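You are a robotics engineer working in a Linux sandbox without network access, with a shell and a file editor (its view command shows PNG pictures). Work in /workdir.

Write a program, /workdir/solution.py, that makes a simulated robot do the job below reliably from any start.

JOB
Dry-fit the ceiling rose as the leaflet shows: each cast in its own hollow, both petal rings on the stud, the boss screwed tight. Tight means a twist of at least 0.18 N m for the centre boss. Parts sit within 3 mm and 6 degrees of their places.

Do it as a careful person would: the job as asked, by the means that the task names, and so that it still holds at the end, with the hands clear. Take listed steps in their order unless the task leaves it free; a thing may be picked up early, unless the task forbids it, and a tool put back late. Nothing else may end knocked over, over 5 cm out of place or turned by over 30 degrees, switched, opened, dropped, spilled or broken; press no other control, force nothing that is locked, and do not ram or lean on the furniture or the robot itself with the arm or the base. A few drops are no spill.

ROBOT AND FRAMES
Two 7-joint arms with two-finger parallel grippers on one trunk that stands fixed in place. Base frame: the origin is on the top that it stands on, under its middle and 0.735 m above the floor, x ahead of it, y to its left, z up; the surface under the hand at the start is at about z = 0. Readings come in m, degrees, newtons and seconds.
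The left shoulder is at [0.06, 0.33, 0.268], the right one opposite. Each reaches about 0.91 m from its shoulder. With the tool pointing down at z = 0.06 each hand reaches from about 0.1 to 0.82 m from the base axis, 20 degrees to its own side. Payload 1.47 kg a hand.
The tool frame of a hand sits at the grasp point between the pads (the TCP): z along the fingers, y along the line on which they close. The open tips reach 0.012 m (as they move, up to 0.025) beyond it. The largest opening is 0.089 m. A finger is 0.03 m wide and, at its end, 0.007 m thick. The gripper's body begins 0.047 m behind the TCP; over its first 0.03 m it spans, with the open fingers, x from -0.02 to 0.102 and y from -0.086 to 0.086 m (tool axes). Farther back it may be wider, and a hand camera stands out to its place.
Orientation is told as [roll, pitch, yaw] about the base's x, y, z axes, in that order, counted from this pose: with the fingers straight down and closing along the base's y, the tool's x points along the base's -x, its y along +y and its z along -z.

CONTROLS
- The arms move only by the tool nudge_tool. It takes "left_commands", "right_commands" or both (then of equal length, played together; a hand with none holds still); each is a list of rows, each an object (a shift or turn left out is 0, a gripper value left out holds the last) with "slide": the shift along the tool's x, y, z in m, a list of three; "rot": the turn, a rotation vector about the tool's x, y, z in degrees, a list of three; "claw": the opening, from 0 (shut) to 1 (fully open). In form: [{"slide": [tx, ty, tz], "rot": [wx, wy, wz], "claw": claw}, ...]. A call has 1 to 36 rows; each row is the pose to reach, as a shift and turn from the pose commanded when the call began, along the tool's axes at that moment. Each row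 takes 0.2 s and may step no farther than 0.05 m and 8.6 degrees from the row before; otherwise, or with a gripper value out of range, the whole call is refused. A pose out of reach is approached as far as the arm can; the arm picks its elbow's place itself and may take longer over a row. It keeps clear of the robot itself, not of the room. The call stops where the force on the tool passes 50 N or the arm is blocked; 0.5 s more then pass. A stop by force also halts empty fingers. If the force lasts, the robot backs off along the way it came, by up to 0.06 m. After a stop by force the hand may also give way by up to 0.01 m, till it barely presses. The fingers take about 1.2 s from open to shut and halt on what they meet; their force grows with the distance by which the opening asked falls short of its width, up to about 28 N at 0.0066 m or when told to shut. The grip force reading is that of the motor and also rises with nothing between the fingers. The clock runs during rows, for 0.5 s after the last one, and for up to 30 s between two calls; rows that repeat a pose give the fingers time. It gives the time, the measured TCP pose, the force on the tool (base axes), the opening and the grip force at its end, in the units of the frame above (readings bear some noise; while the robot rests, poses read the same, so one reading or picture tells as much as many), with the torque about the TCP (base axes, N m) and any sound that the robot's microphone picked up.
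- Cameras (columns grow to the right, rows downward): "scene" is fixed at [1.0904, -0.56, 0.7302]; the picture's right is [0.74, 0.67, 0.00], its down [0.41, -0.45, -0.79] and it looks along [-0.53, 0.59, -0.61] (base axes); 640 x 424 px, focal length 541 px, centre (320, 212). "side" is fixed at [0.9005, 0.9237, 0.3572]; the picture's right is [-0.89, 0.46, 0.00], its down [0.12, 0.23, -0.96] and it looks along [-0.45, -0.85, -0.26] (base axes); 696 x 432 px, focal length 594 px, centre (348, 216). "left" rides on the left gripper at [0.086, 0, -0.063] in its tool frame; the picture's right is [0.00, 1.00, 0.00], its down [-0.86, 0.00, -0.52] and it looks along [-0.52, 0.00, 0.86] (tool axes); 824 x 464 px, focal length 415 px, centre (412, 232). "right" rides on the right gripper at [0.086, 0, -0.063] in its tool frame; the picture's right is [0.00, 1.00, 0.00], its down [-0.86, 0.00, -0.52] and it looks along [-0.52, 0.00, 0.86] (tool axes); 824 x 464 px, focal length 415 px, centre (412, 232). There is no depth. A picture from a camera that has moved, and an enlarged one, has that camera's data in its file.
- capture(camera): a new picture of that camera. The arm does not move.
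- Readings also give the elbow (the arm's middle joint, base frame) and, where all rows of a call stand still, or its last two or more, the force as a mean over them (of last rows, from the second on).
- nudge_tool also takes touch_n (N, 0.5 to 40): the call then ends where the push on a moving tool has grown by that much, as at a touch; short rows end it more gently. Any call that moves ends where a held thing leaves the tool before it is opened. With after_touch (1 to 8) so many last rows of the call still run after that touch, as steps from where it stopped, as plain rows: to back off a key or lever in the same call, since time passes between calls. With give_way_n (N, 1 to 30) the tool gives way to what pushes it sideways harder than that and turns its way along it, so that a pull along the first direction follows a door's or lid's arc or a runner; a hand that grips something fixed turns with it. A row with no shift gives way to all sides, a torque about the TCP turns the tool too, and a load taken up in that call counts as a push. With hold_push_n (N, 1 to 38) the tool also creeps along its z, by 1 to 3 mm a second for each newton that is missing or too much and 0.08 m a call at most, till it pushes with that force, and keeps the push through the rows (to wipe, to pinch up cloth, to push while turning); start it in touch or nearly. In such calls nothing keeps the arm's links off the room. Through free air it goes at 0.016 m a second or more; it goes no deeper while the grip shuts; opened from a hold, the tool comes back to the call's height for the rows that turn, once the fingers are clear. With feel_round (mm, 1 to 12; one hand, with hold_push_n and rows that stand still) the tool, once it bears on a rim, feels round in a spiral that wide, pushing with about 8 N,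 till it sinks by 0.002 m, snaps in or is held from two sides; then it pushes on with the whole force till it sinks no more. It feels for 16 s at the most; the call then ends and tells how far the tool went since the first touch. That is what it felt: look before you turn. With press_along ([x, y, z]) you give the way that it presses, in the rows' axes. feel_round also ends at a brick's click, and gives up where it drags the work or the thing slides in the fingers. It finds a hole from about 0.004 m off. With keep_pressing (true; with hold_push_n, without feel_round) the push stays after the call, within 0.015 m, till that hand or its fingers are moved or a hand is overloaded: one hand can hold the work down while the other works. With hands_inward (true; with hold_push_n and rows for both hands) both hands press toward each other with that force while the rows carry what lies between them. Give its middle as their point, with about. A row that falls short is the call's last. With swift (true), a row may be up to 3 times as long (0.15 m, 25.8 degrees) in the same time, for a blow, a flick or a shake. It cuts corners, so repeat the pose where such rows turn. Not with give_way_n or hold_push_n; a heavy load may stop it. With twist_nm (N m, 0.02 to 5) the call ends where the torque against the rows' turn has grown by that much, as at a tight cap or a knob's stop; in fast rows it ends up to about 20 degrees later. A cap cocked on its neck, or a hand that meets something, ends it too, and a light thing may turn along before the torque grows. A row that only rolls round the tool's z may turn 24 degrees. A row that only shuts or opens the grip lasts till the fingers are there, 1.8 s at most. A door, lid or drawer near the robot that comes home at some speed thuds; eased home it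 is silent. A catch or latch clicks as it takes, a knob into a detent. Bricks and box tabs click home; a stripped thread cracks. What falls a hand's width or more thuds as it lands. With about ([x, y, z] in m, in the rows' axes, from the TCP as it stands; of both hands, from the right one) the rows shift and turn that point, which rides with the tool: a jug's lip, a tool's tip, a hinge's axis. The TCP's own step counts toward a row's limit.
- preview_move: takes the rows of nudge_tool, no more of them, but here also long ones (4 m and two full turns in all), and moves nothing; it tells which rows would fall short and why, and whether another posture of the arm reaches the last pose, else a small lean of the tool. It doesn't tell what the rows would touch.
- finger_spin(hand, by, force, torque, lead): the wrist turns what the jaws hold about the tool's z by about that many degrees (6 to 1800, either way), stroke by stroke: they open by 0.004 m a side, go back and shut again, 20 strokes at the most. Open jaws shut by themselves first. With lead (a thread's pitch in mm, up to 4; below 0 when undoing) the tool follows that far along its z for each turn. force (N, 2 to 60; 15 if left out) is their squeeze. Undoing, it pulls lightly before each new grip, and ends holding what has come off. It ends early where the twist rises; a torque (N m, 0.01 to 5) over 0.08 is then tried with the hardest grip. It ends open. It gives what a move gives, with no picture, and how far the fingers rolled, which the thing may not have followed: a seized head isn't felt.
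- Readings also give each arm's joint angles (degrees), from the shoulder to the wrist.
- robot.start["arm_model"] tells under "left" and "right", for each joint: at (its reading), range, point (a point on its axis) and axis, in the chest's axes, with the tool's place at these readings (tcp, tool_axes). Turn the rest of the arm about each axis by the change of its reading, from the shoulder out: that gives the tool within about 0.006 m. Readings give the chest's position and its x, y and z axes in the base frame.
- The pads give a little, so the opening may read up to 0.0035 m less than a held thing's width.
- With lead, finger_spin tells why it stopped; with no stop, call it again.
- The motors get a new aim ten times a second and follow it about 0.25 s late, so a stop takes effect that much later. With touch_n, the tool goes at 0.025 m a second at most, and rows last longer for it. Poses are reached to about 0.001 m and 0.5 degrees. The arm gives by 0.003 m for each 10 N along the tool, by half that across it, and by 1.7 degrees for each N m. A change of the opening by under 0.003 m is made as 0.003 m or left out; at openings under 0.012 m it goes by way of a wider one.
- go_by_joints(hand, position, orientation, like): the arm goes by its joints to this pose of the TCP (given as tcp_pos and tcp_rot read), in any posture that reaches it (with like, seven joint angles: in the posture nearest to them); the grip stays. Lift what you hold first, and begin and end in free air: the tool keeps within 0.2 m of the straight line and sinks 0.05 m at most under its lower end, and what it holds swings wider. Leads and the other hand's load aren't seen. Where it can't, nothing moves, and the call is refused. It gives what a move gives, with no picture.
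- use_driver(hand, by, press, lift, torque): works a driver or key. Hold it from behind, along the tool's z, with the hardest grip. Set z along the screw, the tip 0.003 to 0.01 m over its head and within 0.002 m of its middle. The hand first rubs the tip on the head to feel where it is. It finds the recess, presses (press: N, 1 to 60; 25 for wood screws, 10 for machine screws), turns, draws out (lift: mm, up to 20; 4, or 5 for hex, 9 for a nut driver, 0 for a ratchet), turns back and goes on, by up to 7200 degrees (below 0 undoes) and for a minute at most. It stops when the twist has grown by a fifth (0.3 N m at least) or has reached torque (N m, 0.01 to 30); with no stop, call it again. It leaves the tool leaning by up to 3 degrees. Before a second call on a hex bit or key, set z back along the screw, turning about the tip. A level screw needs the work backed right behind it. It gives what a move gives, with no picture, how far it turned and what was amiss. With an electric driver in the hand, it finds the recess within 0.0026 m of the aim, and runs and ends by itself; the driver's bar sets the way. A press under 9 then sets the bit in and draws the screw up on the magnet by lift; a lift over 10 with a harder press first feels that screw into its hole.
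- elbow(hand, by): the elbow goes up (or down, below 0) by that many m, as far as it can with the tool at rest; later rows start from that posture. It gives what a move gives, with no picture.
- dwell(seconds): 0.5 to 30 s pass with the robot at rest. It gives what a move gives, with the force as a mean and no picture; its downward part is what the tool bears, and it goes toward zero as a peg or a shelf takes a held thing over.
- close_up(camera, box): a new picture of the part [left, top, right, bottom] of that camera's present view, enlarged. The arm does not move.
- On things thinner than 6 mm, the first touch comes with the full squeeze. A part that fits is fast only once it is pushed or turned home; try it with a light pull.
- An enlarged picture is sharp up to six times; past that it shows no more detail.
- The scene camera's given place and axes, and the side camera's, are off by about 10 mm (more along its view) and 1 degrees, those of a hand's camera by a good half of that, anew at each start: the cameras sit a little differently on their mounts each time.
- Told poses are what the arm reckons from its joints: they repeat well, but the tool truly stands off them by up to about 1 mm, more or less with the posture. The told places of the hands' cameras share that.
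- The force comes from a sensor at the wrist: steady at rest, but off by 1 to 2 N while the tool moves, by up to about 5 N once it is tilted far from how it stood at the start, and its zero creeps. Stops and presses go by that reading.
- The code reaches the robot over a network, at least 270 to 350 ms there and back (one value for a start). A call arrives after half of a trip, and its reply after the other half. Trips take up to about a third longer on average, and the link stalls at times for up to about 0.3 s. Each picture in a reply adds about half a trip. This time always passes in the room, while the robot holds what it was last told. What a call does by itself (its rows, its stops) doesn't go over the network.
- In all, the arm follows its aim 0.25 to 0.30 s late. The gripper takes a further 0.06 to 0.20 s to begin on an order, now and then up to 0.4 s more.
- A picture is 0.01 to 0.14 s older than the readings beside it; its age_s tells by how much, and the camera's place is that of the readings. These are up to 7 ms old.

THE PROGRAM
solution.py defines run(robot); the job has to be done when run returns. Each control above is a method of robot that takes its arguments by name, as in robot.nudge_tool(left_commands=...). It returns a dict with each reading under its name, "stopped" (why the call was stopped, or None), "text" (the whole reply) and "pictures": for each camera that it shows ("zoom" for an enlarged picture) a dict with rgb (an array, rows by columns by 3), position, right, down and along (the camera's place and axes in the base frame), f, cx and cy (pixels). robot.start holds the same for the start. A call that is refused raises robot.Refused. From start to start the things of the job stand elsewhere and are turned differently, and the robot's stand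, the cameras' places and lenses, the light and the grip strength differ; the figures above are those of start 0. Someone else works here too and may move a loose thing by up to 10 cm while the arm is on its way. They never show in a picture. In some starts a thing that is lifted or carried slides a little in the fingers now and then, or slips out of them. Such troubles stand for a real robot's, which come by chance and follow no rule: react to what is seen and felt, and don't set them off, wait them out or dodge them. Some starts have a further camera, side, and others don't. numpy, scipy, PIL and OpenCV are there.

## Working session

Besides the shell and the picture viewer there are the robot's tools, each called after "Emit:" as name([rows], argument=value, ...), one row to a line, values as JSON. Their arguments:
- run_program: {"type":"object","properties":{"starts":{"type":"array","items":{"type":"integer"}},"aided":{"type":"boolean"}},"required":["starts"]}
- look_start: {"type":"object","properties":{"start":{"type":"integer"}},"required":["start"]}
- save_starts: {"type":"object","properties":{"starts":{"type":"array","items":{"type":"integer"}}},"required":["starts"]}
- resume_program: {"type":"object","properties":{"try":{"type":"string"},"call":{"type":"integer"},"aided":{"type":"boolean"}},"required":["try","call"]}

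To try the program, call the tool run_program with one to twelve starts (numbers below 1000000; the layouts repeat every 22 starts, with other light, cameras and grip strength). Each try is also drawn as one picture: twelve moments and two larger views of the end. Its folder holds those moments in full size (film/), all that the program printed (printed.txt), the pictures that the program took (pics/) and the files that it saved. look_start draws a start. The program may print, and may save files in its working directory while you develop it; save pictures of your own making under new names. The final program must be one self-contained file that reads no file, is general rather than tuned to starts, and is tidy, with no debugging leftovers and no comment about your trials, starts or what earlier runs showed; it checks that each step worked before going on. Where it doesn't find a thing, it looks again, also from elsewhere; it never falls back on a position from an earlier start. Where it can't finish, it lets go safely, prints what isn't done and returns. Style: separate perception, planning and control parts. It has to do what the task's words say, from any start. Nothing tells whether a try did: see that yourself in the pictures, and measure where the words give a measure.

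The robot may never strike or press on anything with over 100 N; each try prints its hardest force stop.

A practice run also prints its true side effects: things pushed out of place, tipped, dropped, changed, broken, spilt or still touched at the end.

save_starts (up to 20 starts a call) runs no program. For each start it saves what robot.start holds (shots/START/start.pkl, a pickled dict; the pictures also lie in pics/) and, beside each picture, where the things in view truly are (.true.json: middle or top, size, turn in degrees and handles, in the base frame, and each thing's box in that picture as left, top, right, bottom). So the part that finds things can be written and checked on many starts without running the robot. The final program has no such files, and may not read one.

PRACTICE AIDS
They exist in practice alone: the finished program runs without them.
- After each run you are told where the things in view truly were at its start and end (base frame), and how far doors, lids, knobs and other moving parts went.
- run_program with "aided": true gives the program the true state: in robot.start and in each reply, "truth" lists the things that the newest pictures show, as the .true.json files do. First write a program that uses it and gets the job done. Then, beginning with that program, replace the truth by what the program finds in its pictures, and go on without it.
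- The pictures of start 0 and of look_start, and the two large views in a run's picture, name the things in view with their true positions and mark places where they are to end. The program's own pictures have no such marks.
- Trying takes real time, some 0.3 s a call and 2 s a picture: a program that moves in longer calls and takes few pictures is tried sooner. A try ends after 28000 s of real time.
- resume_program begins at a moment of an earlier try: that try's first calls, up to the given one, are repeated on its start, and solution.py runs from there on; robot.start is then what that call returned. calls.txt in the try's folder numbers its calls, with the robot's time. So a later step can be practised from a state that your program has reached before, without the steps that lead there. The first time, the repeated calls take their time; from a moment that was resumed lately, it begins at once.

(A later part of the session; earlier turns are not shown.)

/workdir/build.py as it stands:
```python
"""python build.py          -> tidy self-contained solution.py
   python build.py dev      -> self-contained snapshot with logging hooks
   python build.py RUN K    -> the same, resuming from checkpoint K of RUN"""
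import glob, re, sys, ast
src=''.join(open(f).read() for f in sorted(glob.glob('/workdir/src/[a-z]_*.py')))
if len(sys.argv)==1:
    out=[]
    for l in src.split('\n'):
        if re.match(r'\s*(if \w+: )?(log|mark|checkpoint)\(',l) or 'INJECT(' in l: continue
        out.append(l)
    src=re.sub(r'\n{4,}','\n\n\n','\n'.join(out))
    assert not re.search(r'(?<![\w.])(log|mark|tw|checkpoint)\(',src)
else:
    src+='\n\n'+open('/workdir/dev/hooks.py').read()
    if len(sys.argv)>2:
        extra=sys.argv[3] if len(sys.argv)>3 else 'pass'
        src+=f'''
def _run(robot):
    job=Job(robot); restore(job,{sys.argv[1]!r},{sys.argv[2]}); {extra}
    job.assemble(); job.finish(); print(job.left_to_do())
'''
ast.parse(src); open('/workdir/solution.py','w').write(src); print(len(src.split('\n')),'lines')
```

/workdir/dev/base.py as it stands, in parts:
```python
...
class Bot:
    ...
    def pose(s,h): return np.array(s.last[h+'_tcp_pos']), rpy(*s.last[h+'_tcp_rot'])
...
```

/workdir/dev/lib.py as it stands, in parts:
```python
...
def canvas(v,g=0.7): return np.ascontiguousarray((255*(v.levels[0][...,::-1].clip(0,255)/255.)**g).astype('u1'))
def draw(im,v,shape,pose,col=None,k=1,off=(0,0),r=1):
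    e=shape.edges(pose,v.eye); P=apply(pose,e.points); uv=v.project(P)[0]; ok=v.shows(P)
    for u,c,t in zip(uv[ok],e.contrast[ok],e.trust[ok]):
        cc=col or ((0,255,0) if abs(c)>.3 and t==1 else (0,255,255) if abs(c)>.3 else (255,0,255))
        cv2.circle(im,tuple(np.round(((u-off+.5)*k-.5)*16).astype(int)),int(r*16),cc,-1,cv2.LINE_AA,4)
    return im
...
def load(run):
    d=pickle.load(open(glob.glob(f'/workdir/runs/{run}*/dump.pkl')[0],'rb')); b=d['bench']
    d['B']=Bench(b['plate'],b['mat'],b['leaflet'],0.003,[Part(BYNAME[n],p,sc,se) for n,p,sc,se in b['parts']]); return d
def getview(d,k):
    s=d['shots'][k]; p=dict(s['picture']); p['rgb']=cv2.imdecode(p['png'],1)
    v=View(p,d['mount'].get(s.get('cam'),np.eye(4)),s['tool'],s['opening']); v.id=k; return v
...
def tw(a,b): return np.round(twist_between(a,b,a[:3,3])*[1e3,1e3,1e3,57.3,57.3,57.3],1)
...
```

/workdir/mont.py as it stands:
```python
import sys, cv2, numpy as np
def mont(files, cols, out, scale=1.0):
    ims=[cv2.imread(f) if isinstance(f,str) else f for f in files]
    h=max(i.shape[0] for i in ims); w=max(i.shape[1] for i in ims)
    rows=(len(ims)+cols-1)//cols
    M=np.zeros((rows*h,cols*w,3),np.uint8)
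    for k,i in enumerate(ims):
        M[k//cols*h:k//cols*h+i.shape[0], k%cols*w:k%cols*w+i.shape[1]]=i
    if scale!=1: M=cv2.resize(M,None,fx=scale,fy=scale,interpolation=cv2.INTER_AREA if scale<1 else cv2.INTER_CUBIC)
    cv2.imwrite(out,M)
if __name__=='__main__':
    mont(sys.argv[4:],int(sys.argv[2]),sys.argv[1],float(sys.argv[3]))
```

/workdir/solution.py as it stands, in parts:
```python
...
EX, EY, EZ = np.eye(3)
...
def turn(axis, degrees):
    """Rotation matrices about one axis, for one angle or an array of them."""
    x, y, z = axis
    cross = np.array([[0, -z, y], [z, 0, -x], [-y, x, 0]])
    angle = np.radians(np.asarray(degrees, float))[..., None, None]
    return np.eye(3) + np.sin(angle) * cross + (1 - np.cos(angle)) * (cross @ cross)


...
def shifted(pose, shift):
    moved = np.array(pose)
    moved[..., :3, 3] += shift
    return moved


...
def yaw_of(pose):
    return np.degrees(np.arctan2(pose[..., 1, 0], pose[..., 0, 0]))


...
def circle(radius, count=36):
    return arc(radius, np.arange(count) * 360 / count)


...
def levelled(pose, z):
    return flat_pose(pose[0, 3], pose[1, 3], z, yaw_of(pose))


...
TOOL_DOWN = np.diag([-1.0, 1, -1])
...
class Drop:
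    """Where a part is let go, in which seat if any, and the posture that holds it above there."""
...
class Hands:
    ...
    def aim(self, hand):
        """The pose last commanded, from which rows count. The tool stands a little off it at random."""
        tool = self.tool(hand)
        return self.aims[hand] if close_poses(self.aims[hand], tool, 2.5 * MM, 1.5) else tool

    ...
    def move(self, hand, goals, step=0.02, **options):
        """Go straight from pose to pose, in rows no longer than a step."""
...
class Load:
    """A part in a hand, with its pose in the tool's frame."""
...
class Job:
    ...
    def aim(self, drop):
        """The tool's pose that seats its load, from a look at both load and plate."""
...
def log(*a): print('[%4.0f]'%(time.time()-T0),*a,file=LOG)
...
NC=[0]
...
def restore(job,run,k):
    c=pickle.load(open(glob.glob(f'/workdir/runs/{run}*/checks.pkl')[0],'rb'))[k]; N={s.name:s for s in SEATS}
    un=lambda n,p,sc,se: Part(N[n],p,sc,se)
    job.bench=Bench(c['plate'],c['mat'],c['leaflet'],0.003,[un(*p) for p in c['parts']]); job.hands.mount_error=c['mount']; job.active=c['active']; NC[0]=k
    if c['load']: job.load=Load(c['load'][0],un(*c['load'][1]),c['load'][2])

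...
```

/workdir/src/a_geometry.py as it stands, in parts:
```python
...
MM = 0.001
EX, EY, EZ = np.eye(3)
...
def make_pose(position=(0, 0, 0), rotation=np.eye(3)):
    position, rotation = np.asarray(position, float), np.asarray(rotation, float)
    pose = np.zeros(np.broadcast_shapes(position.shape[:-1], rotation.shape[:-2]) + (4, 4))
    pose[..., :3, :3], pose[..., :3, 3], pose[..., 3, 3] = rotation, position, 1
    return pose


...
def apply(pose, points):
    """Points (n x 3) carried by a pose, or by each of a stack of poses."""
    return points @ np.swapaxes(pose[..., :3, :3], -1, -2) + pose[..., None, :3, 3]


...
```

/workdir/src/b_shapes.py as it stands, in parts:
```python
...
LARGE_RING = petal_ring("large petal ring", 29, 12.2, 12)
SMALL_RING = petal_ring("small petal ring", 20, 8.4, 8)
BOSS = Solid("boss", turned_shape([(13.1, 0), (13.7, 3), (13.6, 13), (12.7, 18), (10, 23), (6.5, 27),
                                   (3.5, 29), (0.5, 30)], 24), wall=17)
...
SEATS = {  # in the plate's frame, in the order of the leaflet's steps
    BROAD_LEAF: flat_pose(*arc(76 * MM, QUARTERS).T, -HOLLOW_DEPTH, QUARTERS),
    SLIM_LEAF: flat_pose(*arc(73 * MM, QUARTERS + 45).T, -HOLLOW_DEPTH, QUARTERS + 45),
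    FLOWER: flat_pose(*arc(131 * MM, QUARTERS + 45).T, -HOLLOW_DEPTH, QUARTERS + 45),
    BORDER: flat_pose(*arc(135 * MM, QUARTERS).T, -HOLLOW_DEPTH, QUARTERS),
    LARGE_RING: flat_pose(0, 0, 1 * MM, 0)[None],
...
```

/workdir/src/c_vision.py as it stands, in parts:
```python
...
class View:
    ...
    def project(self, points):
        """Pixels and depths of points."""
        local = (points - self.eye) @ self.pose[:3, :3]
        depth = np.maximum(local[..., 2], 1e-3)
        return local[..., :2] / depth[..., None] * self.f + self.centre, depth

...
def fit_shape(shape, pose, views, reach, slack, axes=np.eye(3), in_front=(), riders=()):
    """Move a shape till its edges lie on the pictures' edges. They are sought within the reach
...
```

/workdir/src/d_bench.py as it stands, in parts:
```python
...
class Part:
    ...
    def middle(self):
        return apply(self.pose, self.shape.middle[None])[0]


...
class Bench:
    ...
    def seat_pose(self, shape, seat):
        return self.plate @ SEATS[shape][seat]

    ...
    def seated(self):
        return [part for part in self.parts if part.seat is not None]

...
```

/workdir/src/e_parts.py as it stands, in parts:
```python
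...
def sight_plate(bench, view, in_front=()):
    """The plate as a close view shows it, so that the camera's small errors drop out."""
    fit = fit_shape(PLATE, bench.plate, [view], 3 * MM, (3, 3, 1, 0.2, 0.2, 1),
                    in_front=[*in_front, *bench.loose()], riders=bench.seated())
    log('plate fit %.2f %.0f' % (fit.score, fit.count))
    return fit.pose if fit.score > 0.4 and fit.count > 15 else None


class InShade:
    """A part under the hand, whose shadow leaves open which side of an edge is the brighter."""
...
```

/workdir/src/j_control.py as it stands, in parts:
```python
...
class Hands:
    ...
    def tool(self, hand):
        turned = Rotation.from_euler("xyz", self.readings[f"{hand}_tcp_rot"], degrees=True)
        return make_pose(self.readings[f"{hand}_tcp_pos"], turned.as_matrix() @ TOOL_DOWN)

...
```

```bash
cd /workdir; cat > dev/t25.py <<'E'
exec(open('/workdir/dev/lib.py').read())
d=load('019'); B=d['B']; B.parts=[p for p in B.seated() if p.shape is not BOSS]
for p in B.parts:
    if len(SEATS[p.shape])==1: p.pose=B.seat_pose(p.shape,0)
ims=[]
for k,z in ((3,30.1),(4,29),(5,29)):
    v=getview(d,k); boss=Part(BOSS,B.plate@make_pose(z*MM*EZ)); plate=sight_plate(B,v,[boss]); P=plate@make_pose(z*MM*EZ)
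    f=fit_shape(InShade(BOSS),P,[v],2*MM,(3,3,.1,.1,.1,1)); print(k,tw(B.plate,plate),'boss-plate in tool',(f.pose-P)[:3,3]@v.tool[:3,:3]*1e3,f.score)
    c=v.project(apply(P,BOSS.middle[None]))[0][0]; kk=2.6; off=c-(85,130)
    M=np.array([[kk,0,(-off[0]+.5)*kk-.5],[0,kk,(-off[1]+.5)*kk-.5]]); im=cv2.warpAffine(canvas(v,.55),M,(440,560),flags=cv2.INTER_CUBIC)
    draw(im,v,BOSS,P,k=kk,off=off,r=.8)
    for sh in (SMALL_RING,LARGE_RING): draw(im,v,sh,plate@SEATS[sh][0],col=(0,0,255),k=kk,off=off,r=.6)
    ims.append(im)
mont(ims,3,'view/a.png')
E
python dev/t25.py
```

```text
   plate fit 0.51 42
3 [-0.1 -0.1 -0.2  0.1 -0.1  0. ] boss-plate in tool [-0.2061 -0.6434  0.0216] 0.738894457526977
   plate fit 0.54 46
4 [-0.6  0.1 -0.7  0.   0.1 -0.2] boss-plate in tool [-1.2385  0.1735 -0.0204] 0.6466257640519798
   plate fit 0.67 123
5 [-0.2 -0.1  0.3  0.2  0.2 -0.2] boss-plate in tool [-0.6467  0.7285 -0.015 ] 0.5679991579593058
```

View /workdir/view/a.png

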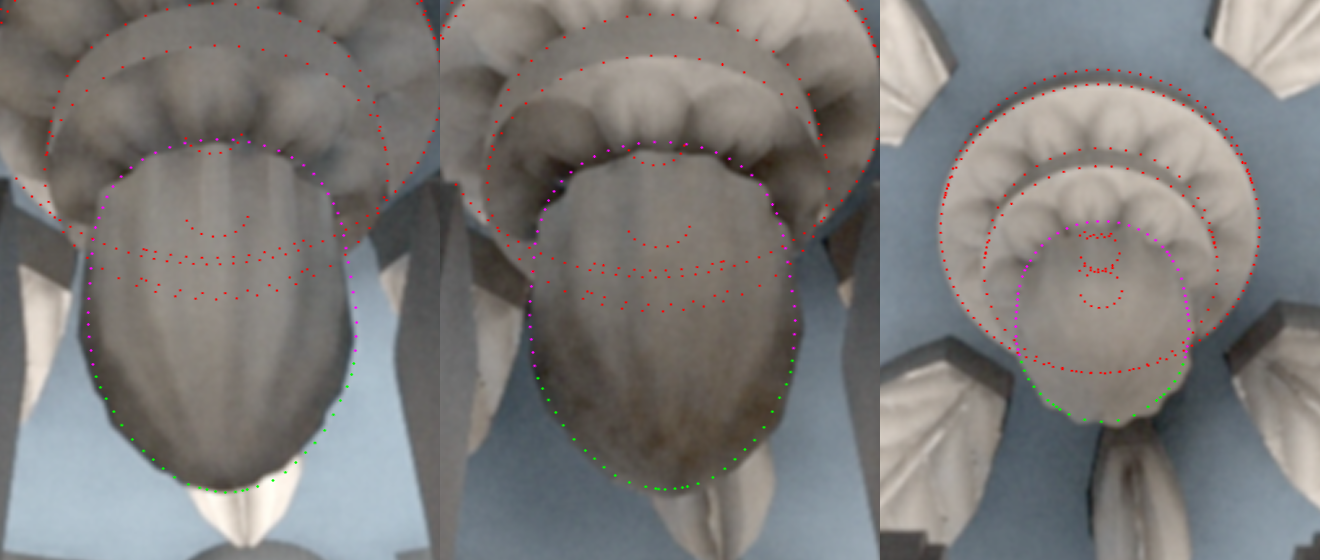

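```bash
cd /workdir; python build.py dev; cat >> solution.py <<'E'

def _run(robot):
    job=Job(robot); restore(job,'023_start8',332); NC[0]=341
    H=job.hands; h='left'; B=job.bench; B.parts=B.seated()
    job.load=Load(h,Part(BOSS,make_pose((0.0001,0,0.0297),TOOL_DOWN)),0.0274)
    c=np.array([0.4894,-0.0092,0.0888]); R0=H.tool(h)[:3,:3]
    for yaw in (0,90,160,-90,0):
        R=turn(EZ,yaw)@R0
        H.move(h,[make_pose(np.r_[0.4916,-0.0102,0.123],R)])
        drop=Drop(B.seat_pose(BOSS,0),0,None); drop.pose=make_pose(drop.pose[:3,3],(H.tool(h)@job.load.part.pose)[:3,:3]); drop.pose=levelled(drop.pose,drop.pose[2,3])
        goal=job.aim(drop); g0=goal[:3,3]
        for off in [(0,0)]+list(circle(1.8,6))+list(circle(3.3,10)):
            g=shifted(goal,np.r_[off,0]*MM)
            H.move(h,[shifted(g,9.5*MM*EZ)]); H.move(h,[shifted(g,2*MM*EZ)],MM,touch_n=7)
            z=(H.tool(h)[2,3]-g0[2])*1000; log('HOP',np.round(off,1),np.round((H.tool(h)[:3,3]-g0)*1000,1))
            if z<4: break
            H.move(h,[shifted(g,9.5*MM*EZ)])
        p=H.aim(h); P=[]
        for d in (EX,-EX,EY,-EY):
            H.move(h,[shifted(p,2.5*MM*d)],.4*MM,touch_n=2.5); P.append(H.tool(h)[:3,3]); H.move(h,[p])
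        P=(np.array(P)-g0)*1000; cen=np.array([P[:2,0].mean(),P[2:,1].mean(),0])
        log('BORE yaw %.0f'%yaw_of(goal),'goal',g0,'x',P[:2,0],'y',P[2:,1],'centre',cen,'in tool',cen@goal[:3,:3])
        H.move(h,[shifted(goal,cen*MM+3*MM*EZ),shifted(goal,cen*MM+20*MM*EZ)])
E
```

```text
2158 lines
```

Emit:
resume_program(try="023_start8", call=341)

```text
start 8: the program ran to its end; ended at 802 s after 89 calls; force stops 0; side effects: rose boss is still touched; rose leaflet is still touched; picture: runs/025_start8/film.png
truly, at the start (base frame, m): broad leaf cast middle [0.6, 0.215, 0.019], turned -177.0 degrees; slim leaf cast middle [0.6, 0.352, 0.019], turned 177.0 degrees; flower cast middle [0.557, -0.21, 0.019], turned -110.0 degrees; beaded border cast middle [0.628, -0.403, 0.019], turned 162.0 degrees; broad leaf cast middle [0.6, 0.29, 0.019], turned 176.0 degrees; slim leaf cast middle [0.3, 0.332, 0.01], turned 76.0 degrees; flower cast middle [0.477, -0.433, 0.019], turned -125.0 degrees; beaded border cast middle [0.331, -0.363, 0.019], turned -14.0 degrees; broad leaf cast middle [0.49, 0.215, 0.019], turned 178.0 degrees; slim leaf cast middle [0.5, 0.352, 0.019], turned -176.0 degrees; flower cast middle [0.535, -0.267, 0.019], turned -67.0 degrees; beaded border cast middle [0.479, -0.285, 0.019], turned -179.0 degrees; broad leaf cast middle [0.49, 0.29, 0.019], turned -175.0 degrees; slim leaf cast middle [0.35, 0.449, 0.017], turned 99.0 degrees; flower cast middle [0.543, -0.351, 0.019], turned -40.0 degrees; beaded border cast middle [0.411, -0.285, 0.019], turned 178.0 degrees
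truly, at the end (base frame, m): broad leaf cast middle [0.567, -0.01, 0.031], turned 0.0 degrees; slim leaf cast middle [0.439, 0.041, 0.031], turned 134.0 degrees; flower cast middle [0.583, 0.082, 0.031], turned -76.0 degrees; beaded border cast middle [0.49, 0.115, 0.031], turned 90.0 degrees; broad leaf cast middle [0.414, -0.011, 0.031], turned 180.0 degrees; slim leaf cast middle [0.542, -0.062, 0.031], turned -47.0 degrees; flower cast middle [0.398, -0.103, 0.031], turned -134.0 degrees; beaded border cast middle [0.615, -0.009, 0.031], turned 0.0 degrees; broad leaf cast middle [0.491, -0.087, 0.031], turned -90.0 degrees; slim leaf cast middle [0.543, 0.042, 0.031], turned 45.0 degrees; flower cast middle [0.397, 0.083, 0.031], turned -45.0 degrees; beaded border cast middle [0.491, -0.135, 0.031], turned -90.0 degrees; broad leaf cast middle [0.491, 0.066, 0.031], turned 90.0 degrees; slim leaf cast middle [0.439, -0.061, 0.031], turned -135.0 degrees; flower cast middle [0.583, -0.102, 0.031], turned -47.0 degrees; beaded border cast middle [0.365, -0.011, 0.031], turned -180.0 degrees
```

```bash
cd /workdir; grep 'HOP\|BORE\|HOVER' runs/025_start8/log.txt; cat runs/025_start8/printed.txt 
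```

```text
[   2] HOVER plate [ 0.1 -0.2  0.2 -0.1  0.1  0. ] held [ 0.6 -0.3  0.  -0.1 -0.2 -0.1] 0.76
[   5] HOP [0 0] [-0.4  0.2  5.8]
[   9] HOP [1.8 0. ] [2.2 0.5 6.7]
[  14] HOP [0.9 1.6] [1.3 2.  6.8]
[  19] HOP [-0.9  1.6] [-0.3  2.3  6.7]
[  22] HOP [-1.8  0. ] [-1.3  0.7  2.1]
[  39] BORE yaw -46 goal [ 0.491  -0.0099  0.0889] x [-0.7395 -2.5395] y [1.1696 0.1696] centre [-1.6395  0.6696  0.    ] in tool [-1.6266  0.7004 -0.0028]
[  44] HOVER plate [ 0.2  0.1  0.2 -0.   0.1 -0.2] held [ 2.   0.3  0.1 -0.1 -0.2 -0.2] 0.73
[  47] HOP [0 0] [-0.4 -0.   2. ]
[  64] BORE yaw 44 goal [ 0.4902 -0.0116  0.089 ] x [-0.3298 -1.4298] y [ 0.0529 -0.6471] centre [-0.8798 -0.2971  0.    ] in tool [-0.8364 -0.4034 -0.0013]
[  69] HOVER plate [ 0.1  0.2  0.3 -0.   0.   0. ] held [ 1.3  1.3  0.  -0.4 -0.  -0.6] 0.68
[  72] HOP [0 0] [-0.4 -0.2  1.4]
[  92] BORE yaw 114 goal [ 0.4916 -0.0118  0.089 ] x [ 0.4706 -0.8294] y [ 0.4158 -0.7842] centre [-0.1794 -0.1842  0.    ] in tool [-0.0943 -0.2392  0.0017]
[  98] HOVER plate [-0.7 -0.2 -0.3 -0.  -0.1  0.2] held [ 0.2  1.  -0.  -0.2  0.  -0.8] 0.75
[ 100] HOP [0 0] [0.7 3.6 6.1]
[ 105] HOP [1.8 0. ] [2.4 0.  6.3]
[ 109] HOP [0.9 1.6] [0.5 0.8 1.3]
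[ 124] BORE yaw 179 goal [ 0.4915 -0.011   0.0883] x [ 0.6897 -0.0103] y [1.139 0.339] centre [0.3397 0.739  0.    ] in tool [-0.3272  0.7445 -0.0024]
[ 127] HOVER plate [ 0.4  0.  -1.1  0.1 -0.   0. ] held [-0.7  1.1 -0.  -0.1 -0.1 -0.4] 0.74
[ 130] HOP [0 0] [0.6 0.7 4.7]
[ 136] HOP [1.8 0. ] [ 1.3 -1.3  6.7]
[ 142] HOP [0.9 1.6] [0.  0.7 3.4]
[ 159] BORE yaw 180 goal [ 0.4911 -0.0113  0.0876] x [1.3102 0.5102] y [1.6474 0.2474] centre [0.9102 0.9474 0.    ] in tool [-0.908   0.9495 -0.0002]
```

```bash
cd /workdir && ls && wc -l src/* && cat build.py && cat dev/hooks.py && cat dev/lib.py && cat lg
```

```text
__pycache__
build.py
dev
lg
lst.py
mont.py
ortho.py
pics
runs
shots
solution.py
src
start0
view
   115 src/a_geometry.py
   234 src/b_shapes.py
   200 src/c_vision.py
   149 src/d_bench.py
   275 src/e_parts.py
   100 src/f_kinematics.py
   312 src/g_paths.py
   248 src/h_grasps.py
   107 src/j_control.py
   346 src/k_job.py
  2086 total
"""python build.py          -> tidy self-contained solution.py
   python build.py dev      -> self-contained snapshot with logging hooks
   python build.py RUN K    -> the same, resuming from checkpoint K of RUN"""
import glob, re, sys, ast
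src=''.join(open(f).read() for f in sorted(glob.glob('/workdir/src/[a-z]_*.py')))
if len(sys.argv)==1:
    out=[]
    for l in src.split('\n'):
        if re.match(r'\s*(if \w+: )?(log|mark|checkpoint)\(',l) or 'INJECT(' in l: continue
        out.append(l)
    src=re.sub(r'\n{4,}','\n\n\n','\n'.join(out))
    assert not re.search(r'(?<![\w.])(log|mark|tw|checkpoint)\(',src)
else:
    src+='\n\n'+open('/workdir/dev/hooks.py').read()
    if len(sys.argv)>2:
        extra=sys.argv[3] if len(sys.argv)>3 else 'pass'
        src+=f'''
def _run(robot):
    job=Job(robot); restore(job,{sys.argv[1]!r},{sys.argv[2]}); {extra}
    job.assemble(); job.finish(); print(job.left_to_do())
'''
ast.parse(src); open('/workdir/solution.py','w').write(src); print(len(src.split('\n')),'lines')
# development only: logging of calls and pictures
import pickle, time, sys, glob
LOG=open('log.txt','w',buffering=1); T0=time.time(); SHOTS=[]
np.set_printoptions(precision=4,suppress=True,linewidth=200)
def log(*a): print('[%4.0f]'%(time.time()-T0),*a,file=LOG)
_call=Hands.call
def call(self,control,**kw):
    hand=kw.get('hand') or ('left' if 'left_commands' in kw else 'right'); t0=self.readings['time']
    try: r=_call(self,control,**kw)
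    except Hitch as e: log('   REFUSED',control,hand,e,np.round(kw.get('like',0))); raise
    R=self.readings; x=''
    if 'like' in kw: x='dq %s err %s'%(np.round(self.joints(hand)-kw['like'])[:3],np.round((self.tool(hand)[:3,3]-kw['position'])*1000,1))
    else: x=str({k:(v if not k.endswith('commands') else (len(v),np.round(v[-1].get('slide',0),4).tolist(),v[-1].get('claw'))) for k,v in kw.items()})
    log('   #%d'%self.robot_calls(),control[:5],hand[0],'%.1fs'%(R['time']-t0),np.round(self.joints(hand)).astype(int).tolist(),R[hand+'_tcp_pos'],'op',R[hand+'_opening'],R[hand+'_grip_force'],'F',R[hand+'_force'],x,r or '')
    if 'sound' in R['text'] or 'hear' in R['text']: log('      TEXT',' | '.join(l for l in R['text'].split('\n') if not l.startswith(('left_','right_','chest','time'))))
    return r
NC=[0]
def robot_calls(self): NC[0]+=1; return NC[0]
Hands.call=call; Hands.robot_calls=robot_calls
_vi=View.__init__
def vi(self,picture,mount_error=np.eye(4),tool=None,opening=FULL_OPENING):
    _vi(self,picture,mount_error,tool,opening); self.id=len(SHOTS)
    p={k:v for k,v in picture.items() if k!='rgb'}; p['png']=cv2.imencode('.jpg',picture['rgb'],[cv2.IMWRITE_JPEG_QUALITY,97,cv2.IMWRITE_JPEG_SAMPLING_FACTOR,cv2.IMWRITE_JPEG_SAMPLING_FACTOR_444])[1]
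    SHOTS.append(dict(picture=p,mount=mount_error,tool=tool,opening=opening))
View.__init__=vi
_look=Hands.look
def look(self,camera):
    self.robot=Spy(self.robot); v=_look(self,camera); T=self.robot.last.get('truth'); self.robot=self.robot.robot
    SHOTS[v.id]['cam']=camera; SHOTS[v.id]['truth']=T; log('   #%d'%self.robot_calls(),'view',v.id,camera)
    if T and v.tool is not None:
        t=min(T,key=lambda t:np.linalg.norm(np.array(t['centre'])-v.tool[:3,3])); c=apply(inverse(v.tool),np.array([t['centre']]))[0]
        if np.linalg.norm(c)<.045: log('      TRUE in tool',t['name'],np.round(c*1000,1),'yaw %.1f'%((t['yaw']-yaw_of(v.tool)+180)%360-180),'tilt',t['tilt'])
    return v
class Spy:
    def __init__(s,robot): s.robot=robot
    def __getattr__(s,n):
        def f(**kw): s.last=getattr(s.robot,n)(**kw); return s.last
        return f
Hands.look=look
def dump(job,**kw):
    b=job.bench
    pickle.dump(dict(shots=SHOTS,marks=MARKS,mount=job.hands.mount_error,joints={h:job.hands.joints(h) for h in HANDS},bench=b and dict(plate=b.plate,mat=b.mat,leaflet=b.leaflet,parts=[(p.shape.name,p.pose,p.score,p.seat) for p in b.parts]),**kw),open('dump.pkl','wb'))
MARKS=[]
def mark(view,part,plate=None): MARKS.append((len(SHOTS)-1 if view is None else view.id,part.shape.name,part.pose,plate))
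def tw(a,b): return np.round(twist_between(a,b,a[:3,3])*[1e3,1e3,1e3,57.3,57.3,57.3],1)

CHECKS={}
def packp(p): return (p.shape.name,p.pose,p.score,p.seat)
def checkpoint(job):
    b=job.bench; l=job.load
    CHECKS[NC[0]]=dict(plate=b.plate,mat=b.mat,leaflet=b.leaflet,parts=[packp(p) for p in b.parts],mount=dict(job.hands.mount_error),active=job.active,load=l and (l.hand,packp(l.part),l.width))
    log('CHECK',NC[0]); pickle.dump(CHECKS,open('checks.pkl','wb'))
def restore(job,run,k):
    c=pickle.load(open(glob.glob(f'/workdir/runs/{run}*/checks.pkl')[0],'rb'))[k]; N={s.name:s for s in SEATS}
    un=lambda n,p,sc,se: Part(N[n],p,sc,se)
    job.bench=Bench(c['plate'],c['mat'],c['leaflet'],0.003,[un(*p) for p in c['parts']]); job.hands.mount_error=c['mount']; job.active=c['active']; NC[0]=k
    if c['load']: job.load=Load(c['load'][0],un(*c['load'][1]),c['load'][2])

RNG=np.random.default_rng(1); ERR=0
def INJECT(goal):
    if not ERR: return goal
    e=at_height(arc(ERR*MM,RNG.uniform(0,360,1)),0)[0]; log('INJECT',e*1000); return shifted(goal,e)

JOBS=[]; _ji=Job.__init__
def ji(self,robot): _ji(self,robot); JOBS.append(self)
Job.__init__=ji; _run=run
def run(robot):
    try: _run(robot)
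    finally: dump(JOBS[-1])
import sys, glob, pickle, time, json
sys.path.insert(0,'/workdir'); sys.path.insert(0,'/workdir/dev')
for _f in sorted(glob.glob('/workdir/src/[a-z]_*.py')): exec(compile(open(_f).read(),_f,'exec'))
from mont import mont
np.set_printoptions(precision=4,suppress=True,linewidth=170)
def start(s): return pickle.load(open(f'/workdir/shots/{s}/start.pkl','rb'))
def canvas(v,g=0.7): return np.ascontiguousarray((255*(v.levels[0][...,::-1].clip(0,255)/255.)**g).astype('u1'))
def draw(im,v,shape,pose,col=None,k=1,off=(0,0),r=1):
    e=shape.edges(pose,v.eye); P=apply(pose,e.points); uv=v.project(P)[0]; ok=v.shows(P)
    for u,c,t in zip(uv[ok],e.contrast[ok],e.trust[ok]):
        cc=col or ((0,255,0) if abs(c)>.3 and t==1 else (0,255,255) if abs(c)>.3 else (255,0,255))
        cv2.circle(im,tuple(np.round(((u-off+.5)*k-.5)*16).astype(int)),int(r*16),cc,-1,cv2.LINE_AA,4)
    return im
def crop(v,shape,pose,size=300,half=None,dr=True):
    c,d=v.project(apply(pose,shape.middle[None])); c=c[0]; h=(half or shape.radius*1.25)*v.f/d[0]
    k=size/2/h; off=c-h
    M=np.array([[k,0,(-off[0]+.5)*k-.5],[0,k,(-off[1]+.5)*k-.5]])
    im=cv2.warpAffine(canvas(v),M,(size,size),flags=cv2.INTER_CUBIC)
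    return draw(im,v,shape,pose,k=k,off=off,r=0.8) if dr else im
def label(im,t,y=14): cv2.putText(im,t,(3,y),0,0.45,(0,255,255),1,cv2.LINE_AA); return im
BYNAME={s.name:s for s in SEATS}
def load(run):
    d=pickle.load(open(glob.glob(f'/workdir/runs/{run}*/dump.pkl')[0],'rb')); b=d['bench']
    d['B']=Bench(b['plate'],b['mat'],b['leaflet'],0.003,[Part(BYNAME[n],p,sc,se) for n,p,sc,se in b['parts']]); return d
def getview(d,k):
    s=d['shots'][k]; p=dict(s['picture']); p['rgb']=cv2.imdecode(p['png'],1)
    v=View(p,d['mount'].get(s.get('cam'),np.eye(4)),s['tool'],s['opening']); v.id=k; return v
def survey_run(s): return '010_start11/' if s==11 else (f'011_start{s}/' if 1<=s<=10 else f'012_start{s}/')
def loads(s):
    d=pickle.load(open(f'/workdir/runs/{survey_run(s)}dump.pkl','rb')); b=d['bench']
    d['B']=Bench(b['plate'],b['mat'],b['leaflet'],0.003,[]); d['views']=[getview(d,k) for k in d['survey']]; return d
def truth(s):
    out={}
    for f in sorted(glob.glob(f'/workdir/shots/{s}/pics/*.true.json')):
        for t in json.load(open(f))['things']: out[(t['name'],tuple(t['centre']))]=t
    return list(out.values())
def true_middle(p):
    return apply(p.pose,p.shape.middle[None])[0]
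def compare(parts,T):
    rows=[]; used=set()
    for t in T:
        c=np.array(t['centre']); k=min(range(len(parts)),key=lambda k:np.linalg.norm(parts[k].middle-c)); p=parts[k]; e=(p.middle-c)*1000
        if np.linalg.norm(e)>15: rows.append(f"MISSING {t['name']} {c} tilt {t['tilt']}"); continue
        used.add(k); dy=0 if p.shape.is_round else (yaw_of(p.pose)-t['yaw']+180)%360-180; dt=tilt_of(p.pose)-t['tilt']
        if not t['name'].startswith(p.shape.name) or np.abs(e).max()>2.5 or abs(dy)>4 or abs(dt)>5 or p.score<.6:
            rows.append(f"{t['name']} {c} tilt {t['tilt']} -> {p.shape.name} sc {p.score:.2f} e {np.round(e,1)} dyaw {dy:.0f} dtilt {dt:.0f}")
    rows.append(' | '.join(f"{p.shape.name[:5]} {np.round(p.middle,3)} t{tilt_of(p.pose):.0f} sc {p.score:.2f}" for k,p in sorted(enumerate(parts),key=lambda x:x[1].shape.name) if k not in used))
    return rows
def loadp(s):
    d=loads(s); m,ps=pickle.load(open(f'/workdir/view/parts{s}.pkl','rb')); d['B'].mat=m; d['B'].parts=[Part(BYNAME[n],p,sc) for n,p,sc in ps]; return d
def nearest(B,xy): return min(B.parts,key=lambda p:np.linalg.norm(p.middle[:2]-xy))
def log(*a): print('  ',*a)
def tw(a,b): return np.round(twist_between(a,b,a[:3,3])*[1e3,1e3,1e3,57.3,57.3,57.3],1)
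def bench_at(run,k):
    C=pickle.load(open(glob.glob(f'/workdir/runs/{run}*/checks.pkl')[0],'rb')); c=C[k]
    return Bench(c['plate'],c['mat'],c['leaflet'],0.003,[Part(BYNAME[n],p,sc,se) for n,p,sc,se in c['parts']])
#!/bin/bash
grep -v '   #' runs/$1*/log.txt | grep -v "${2:-XXXX}" | cut -c1-200
```

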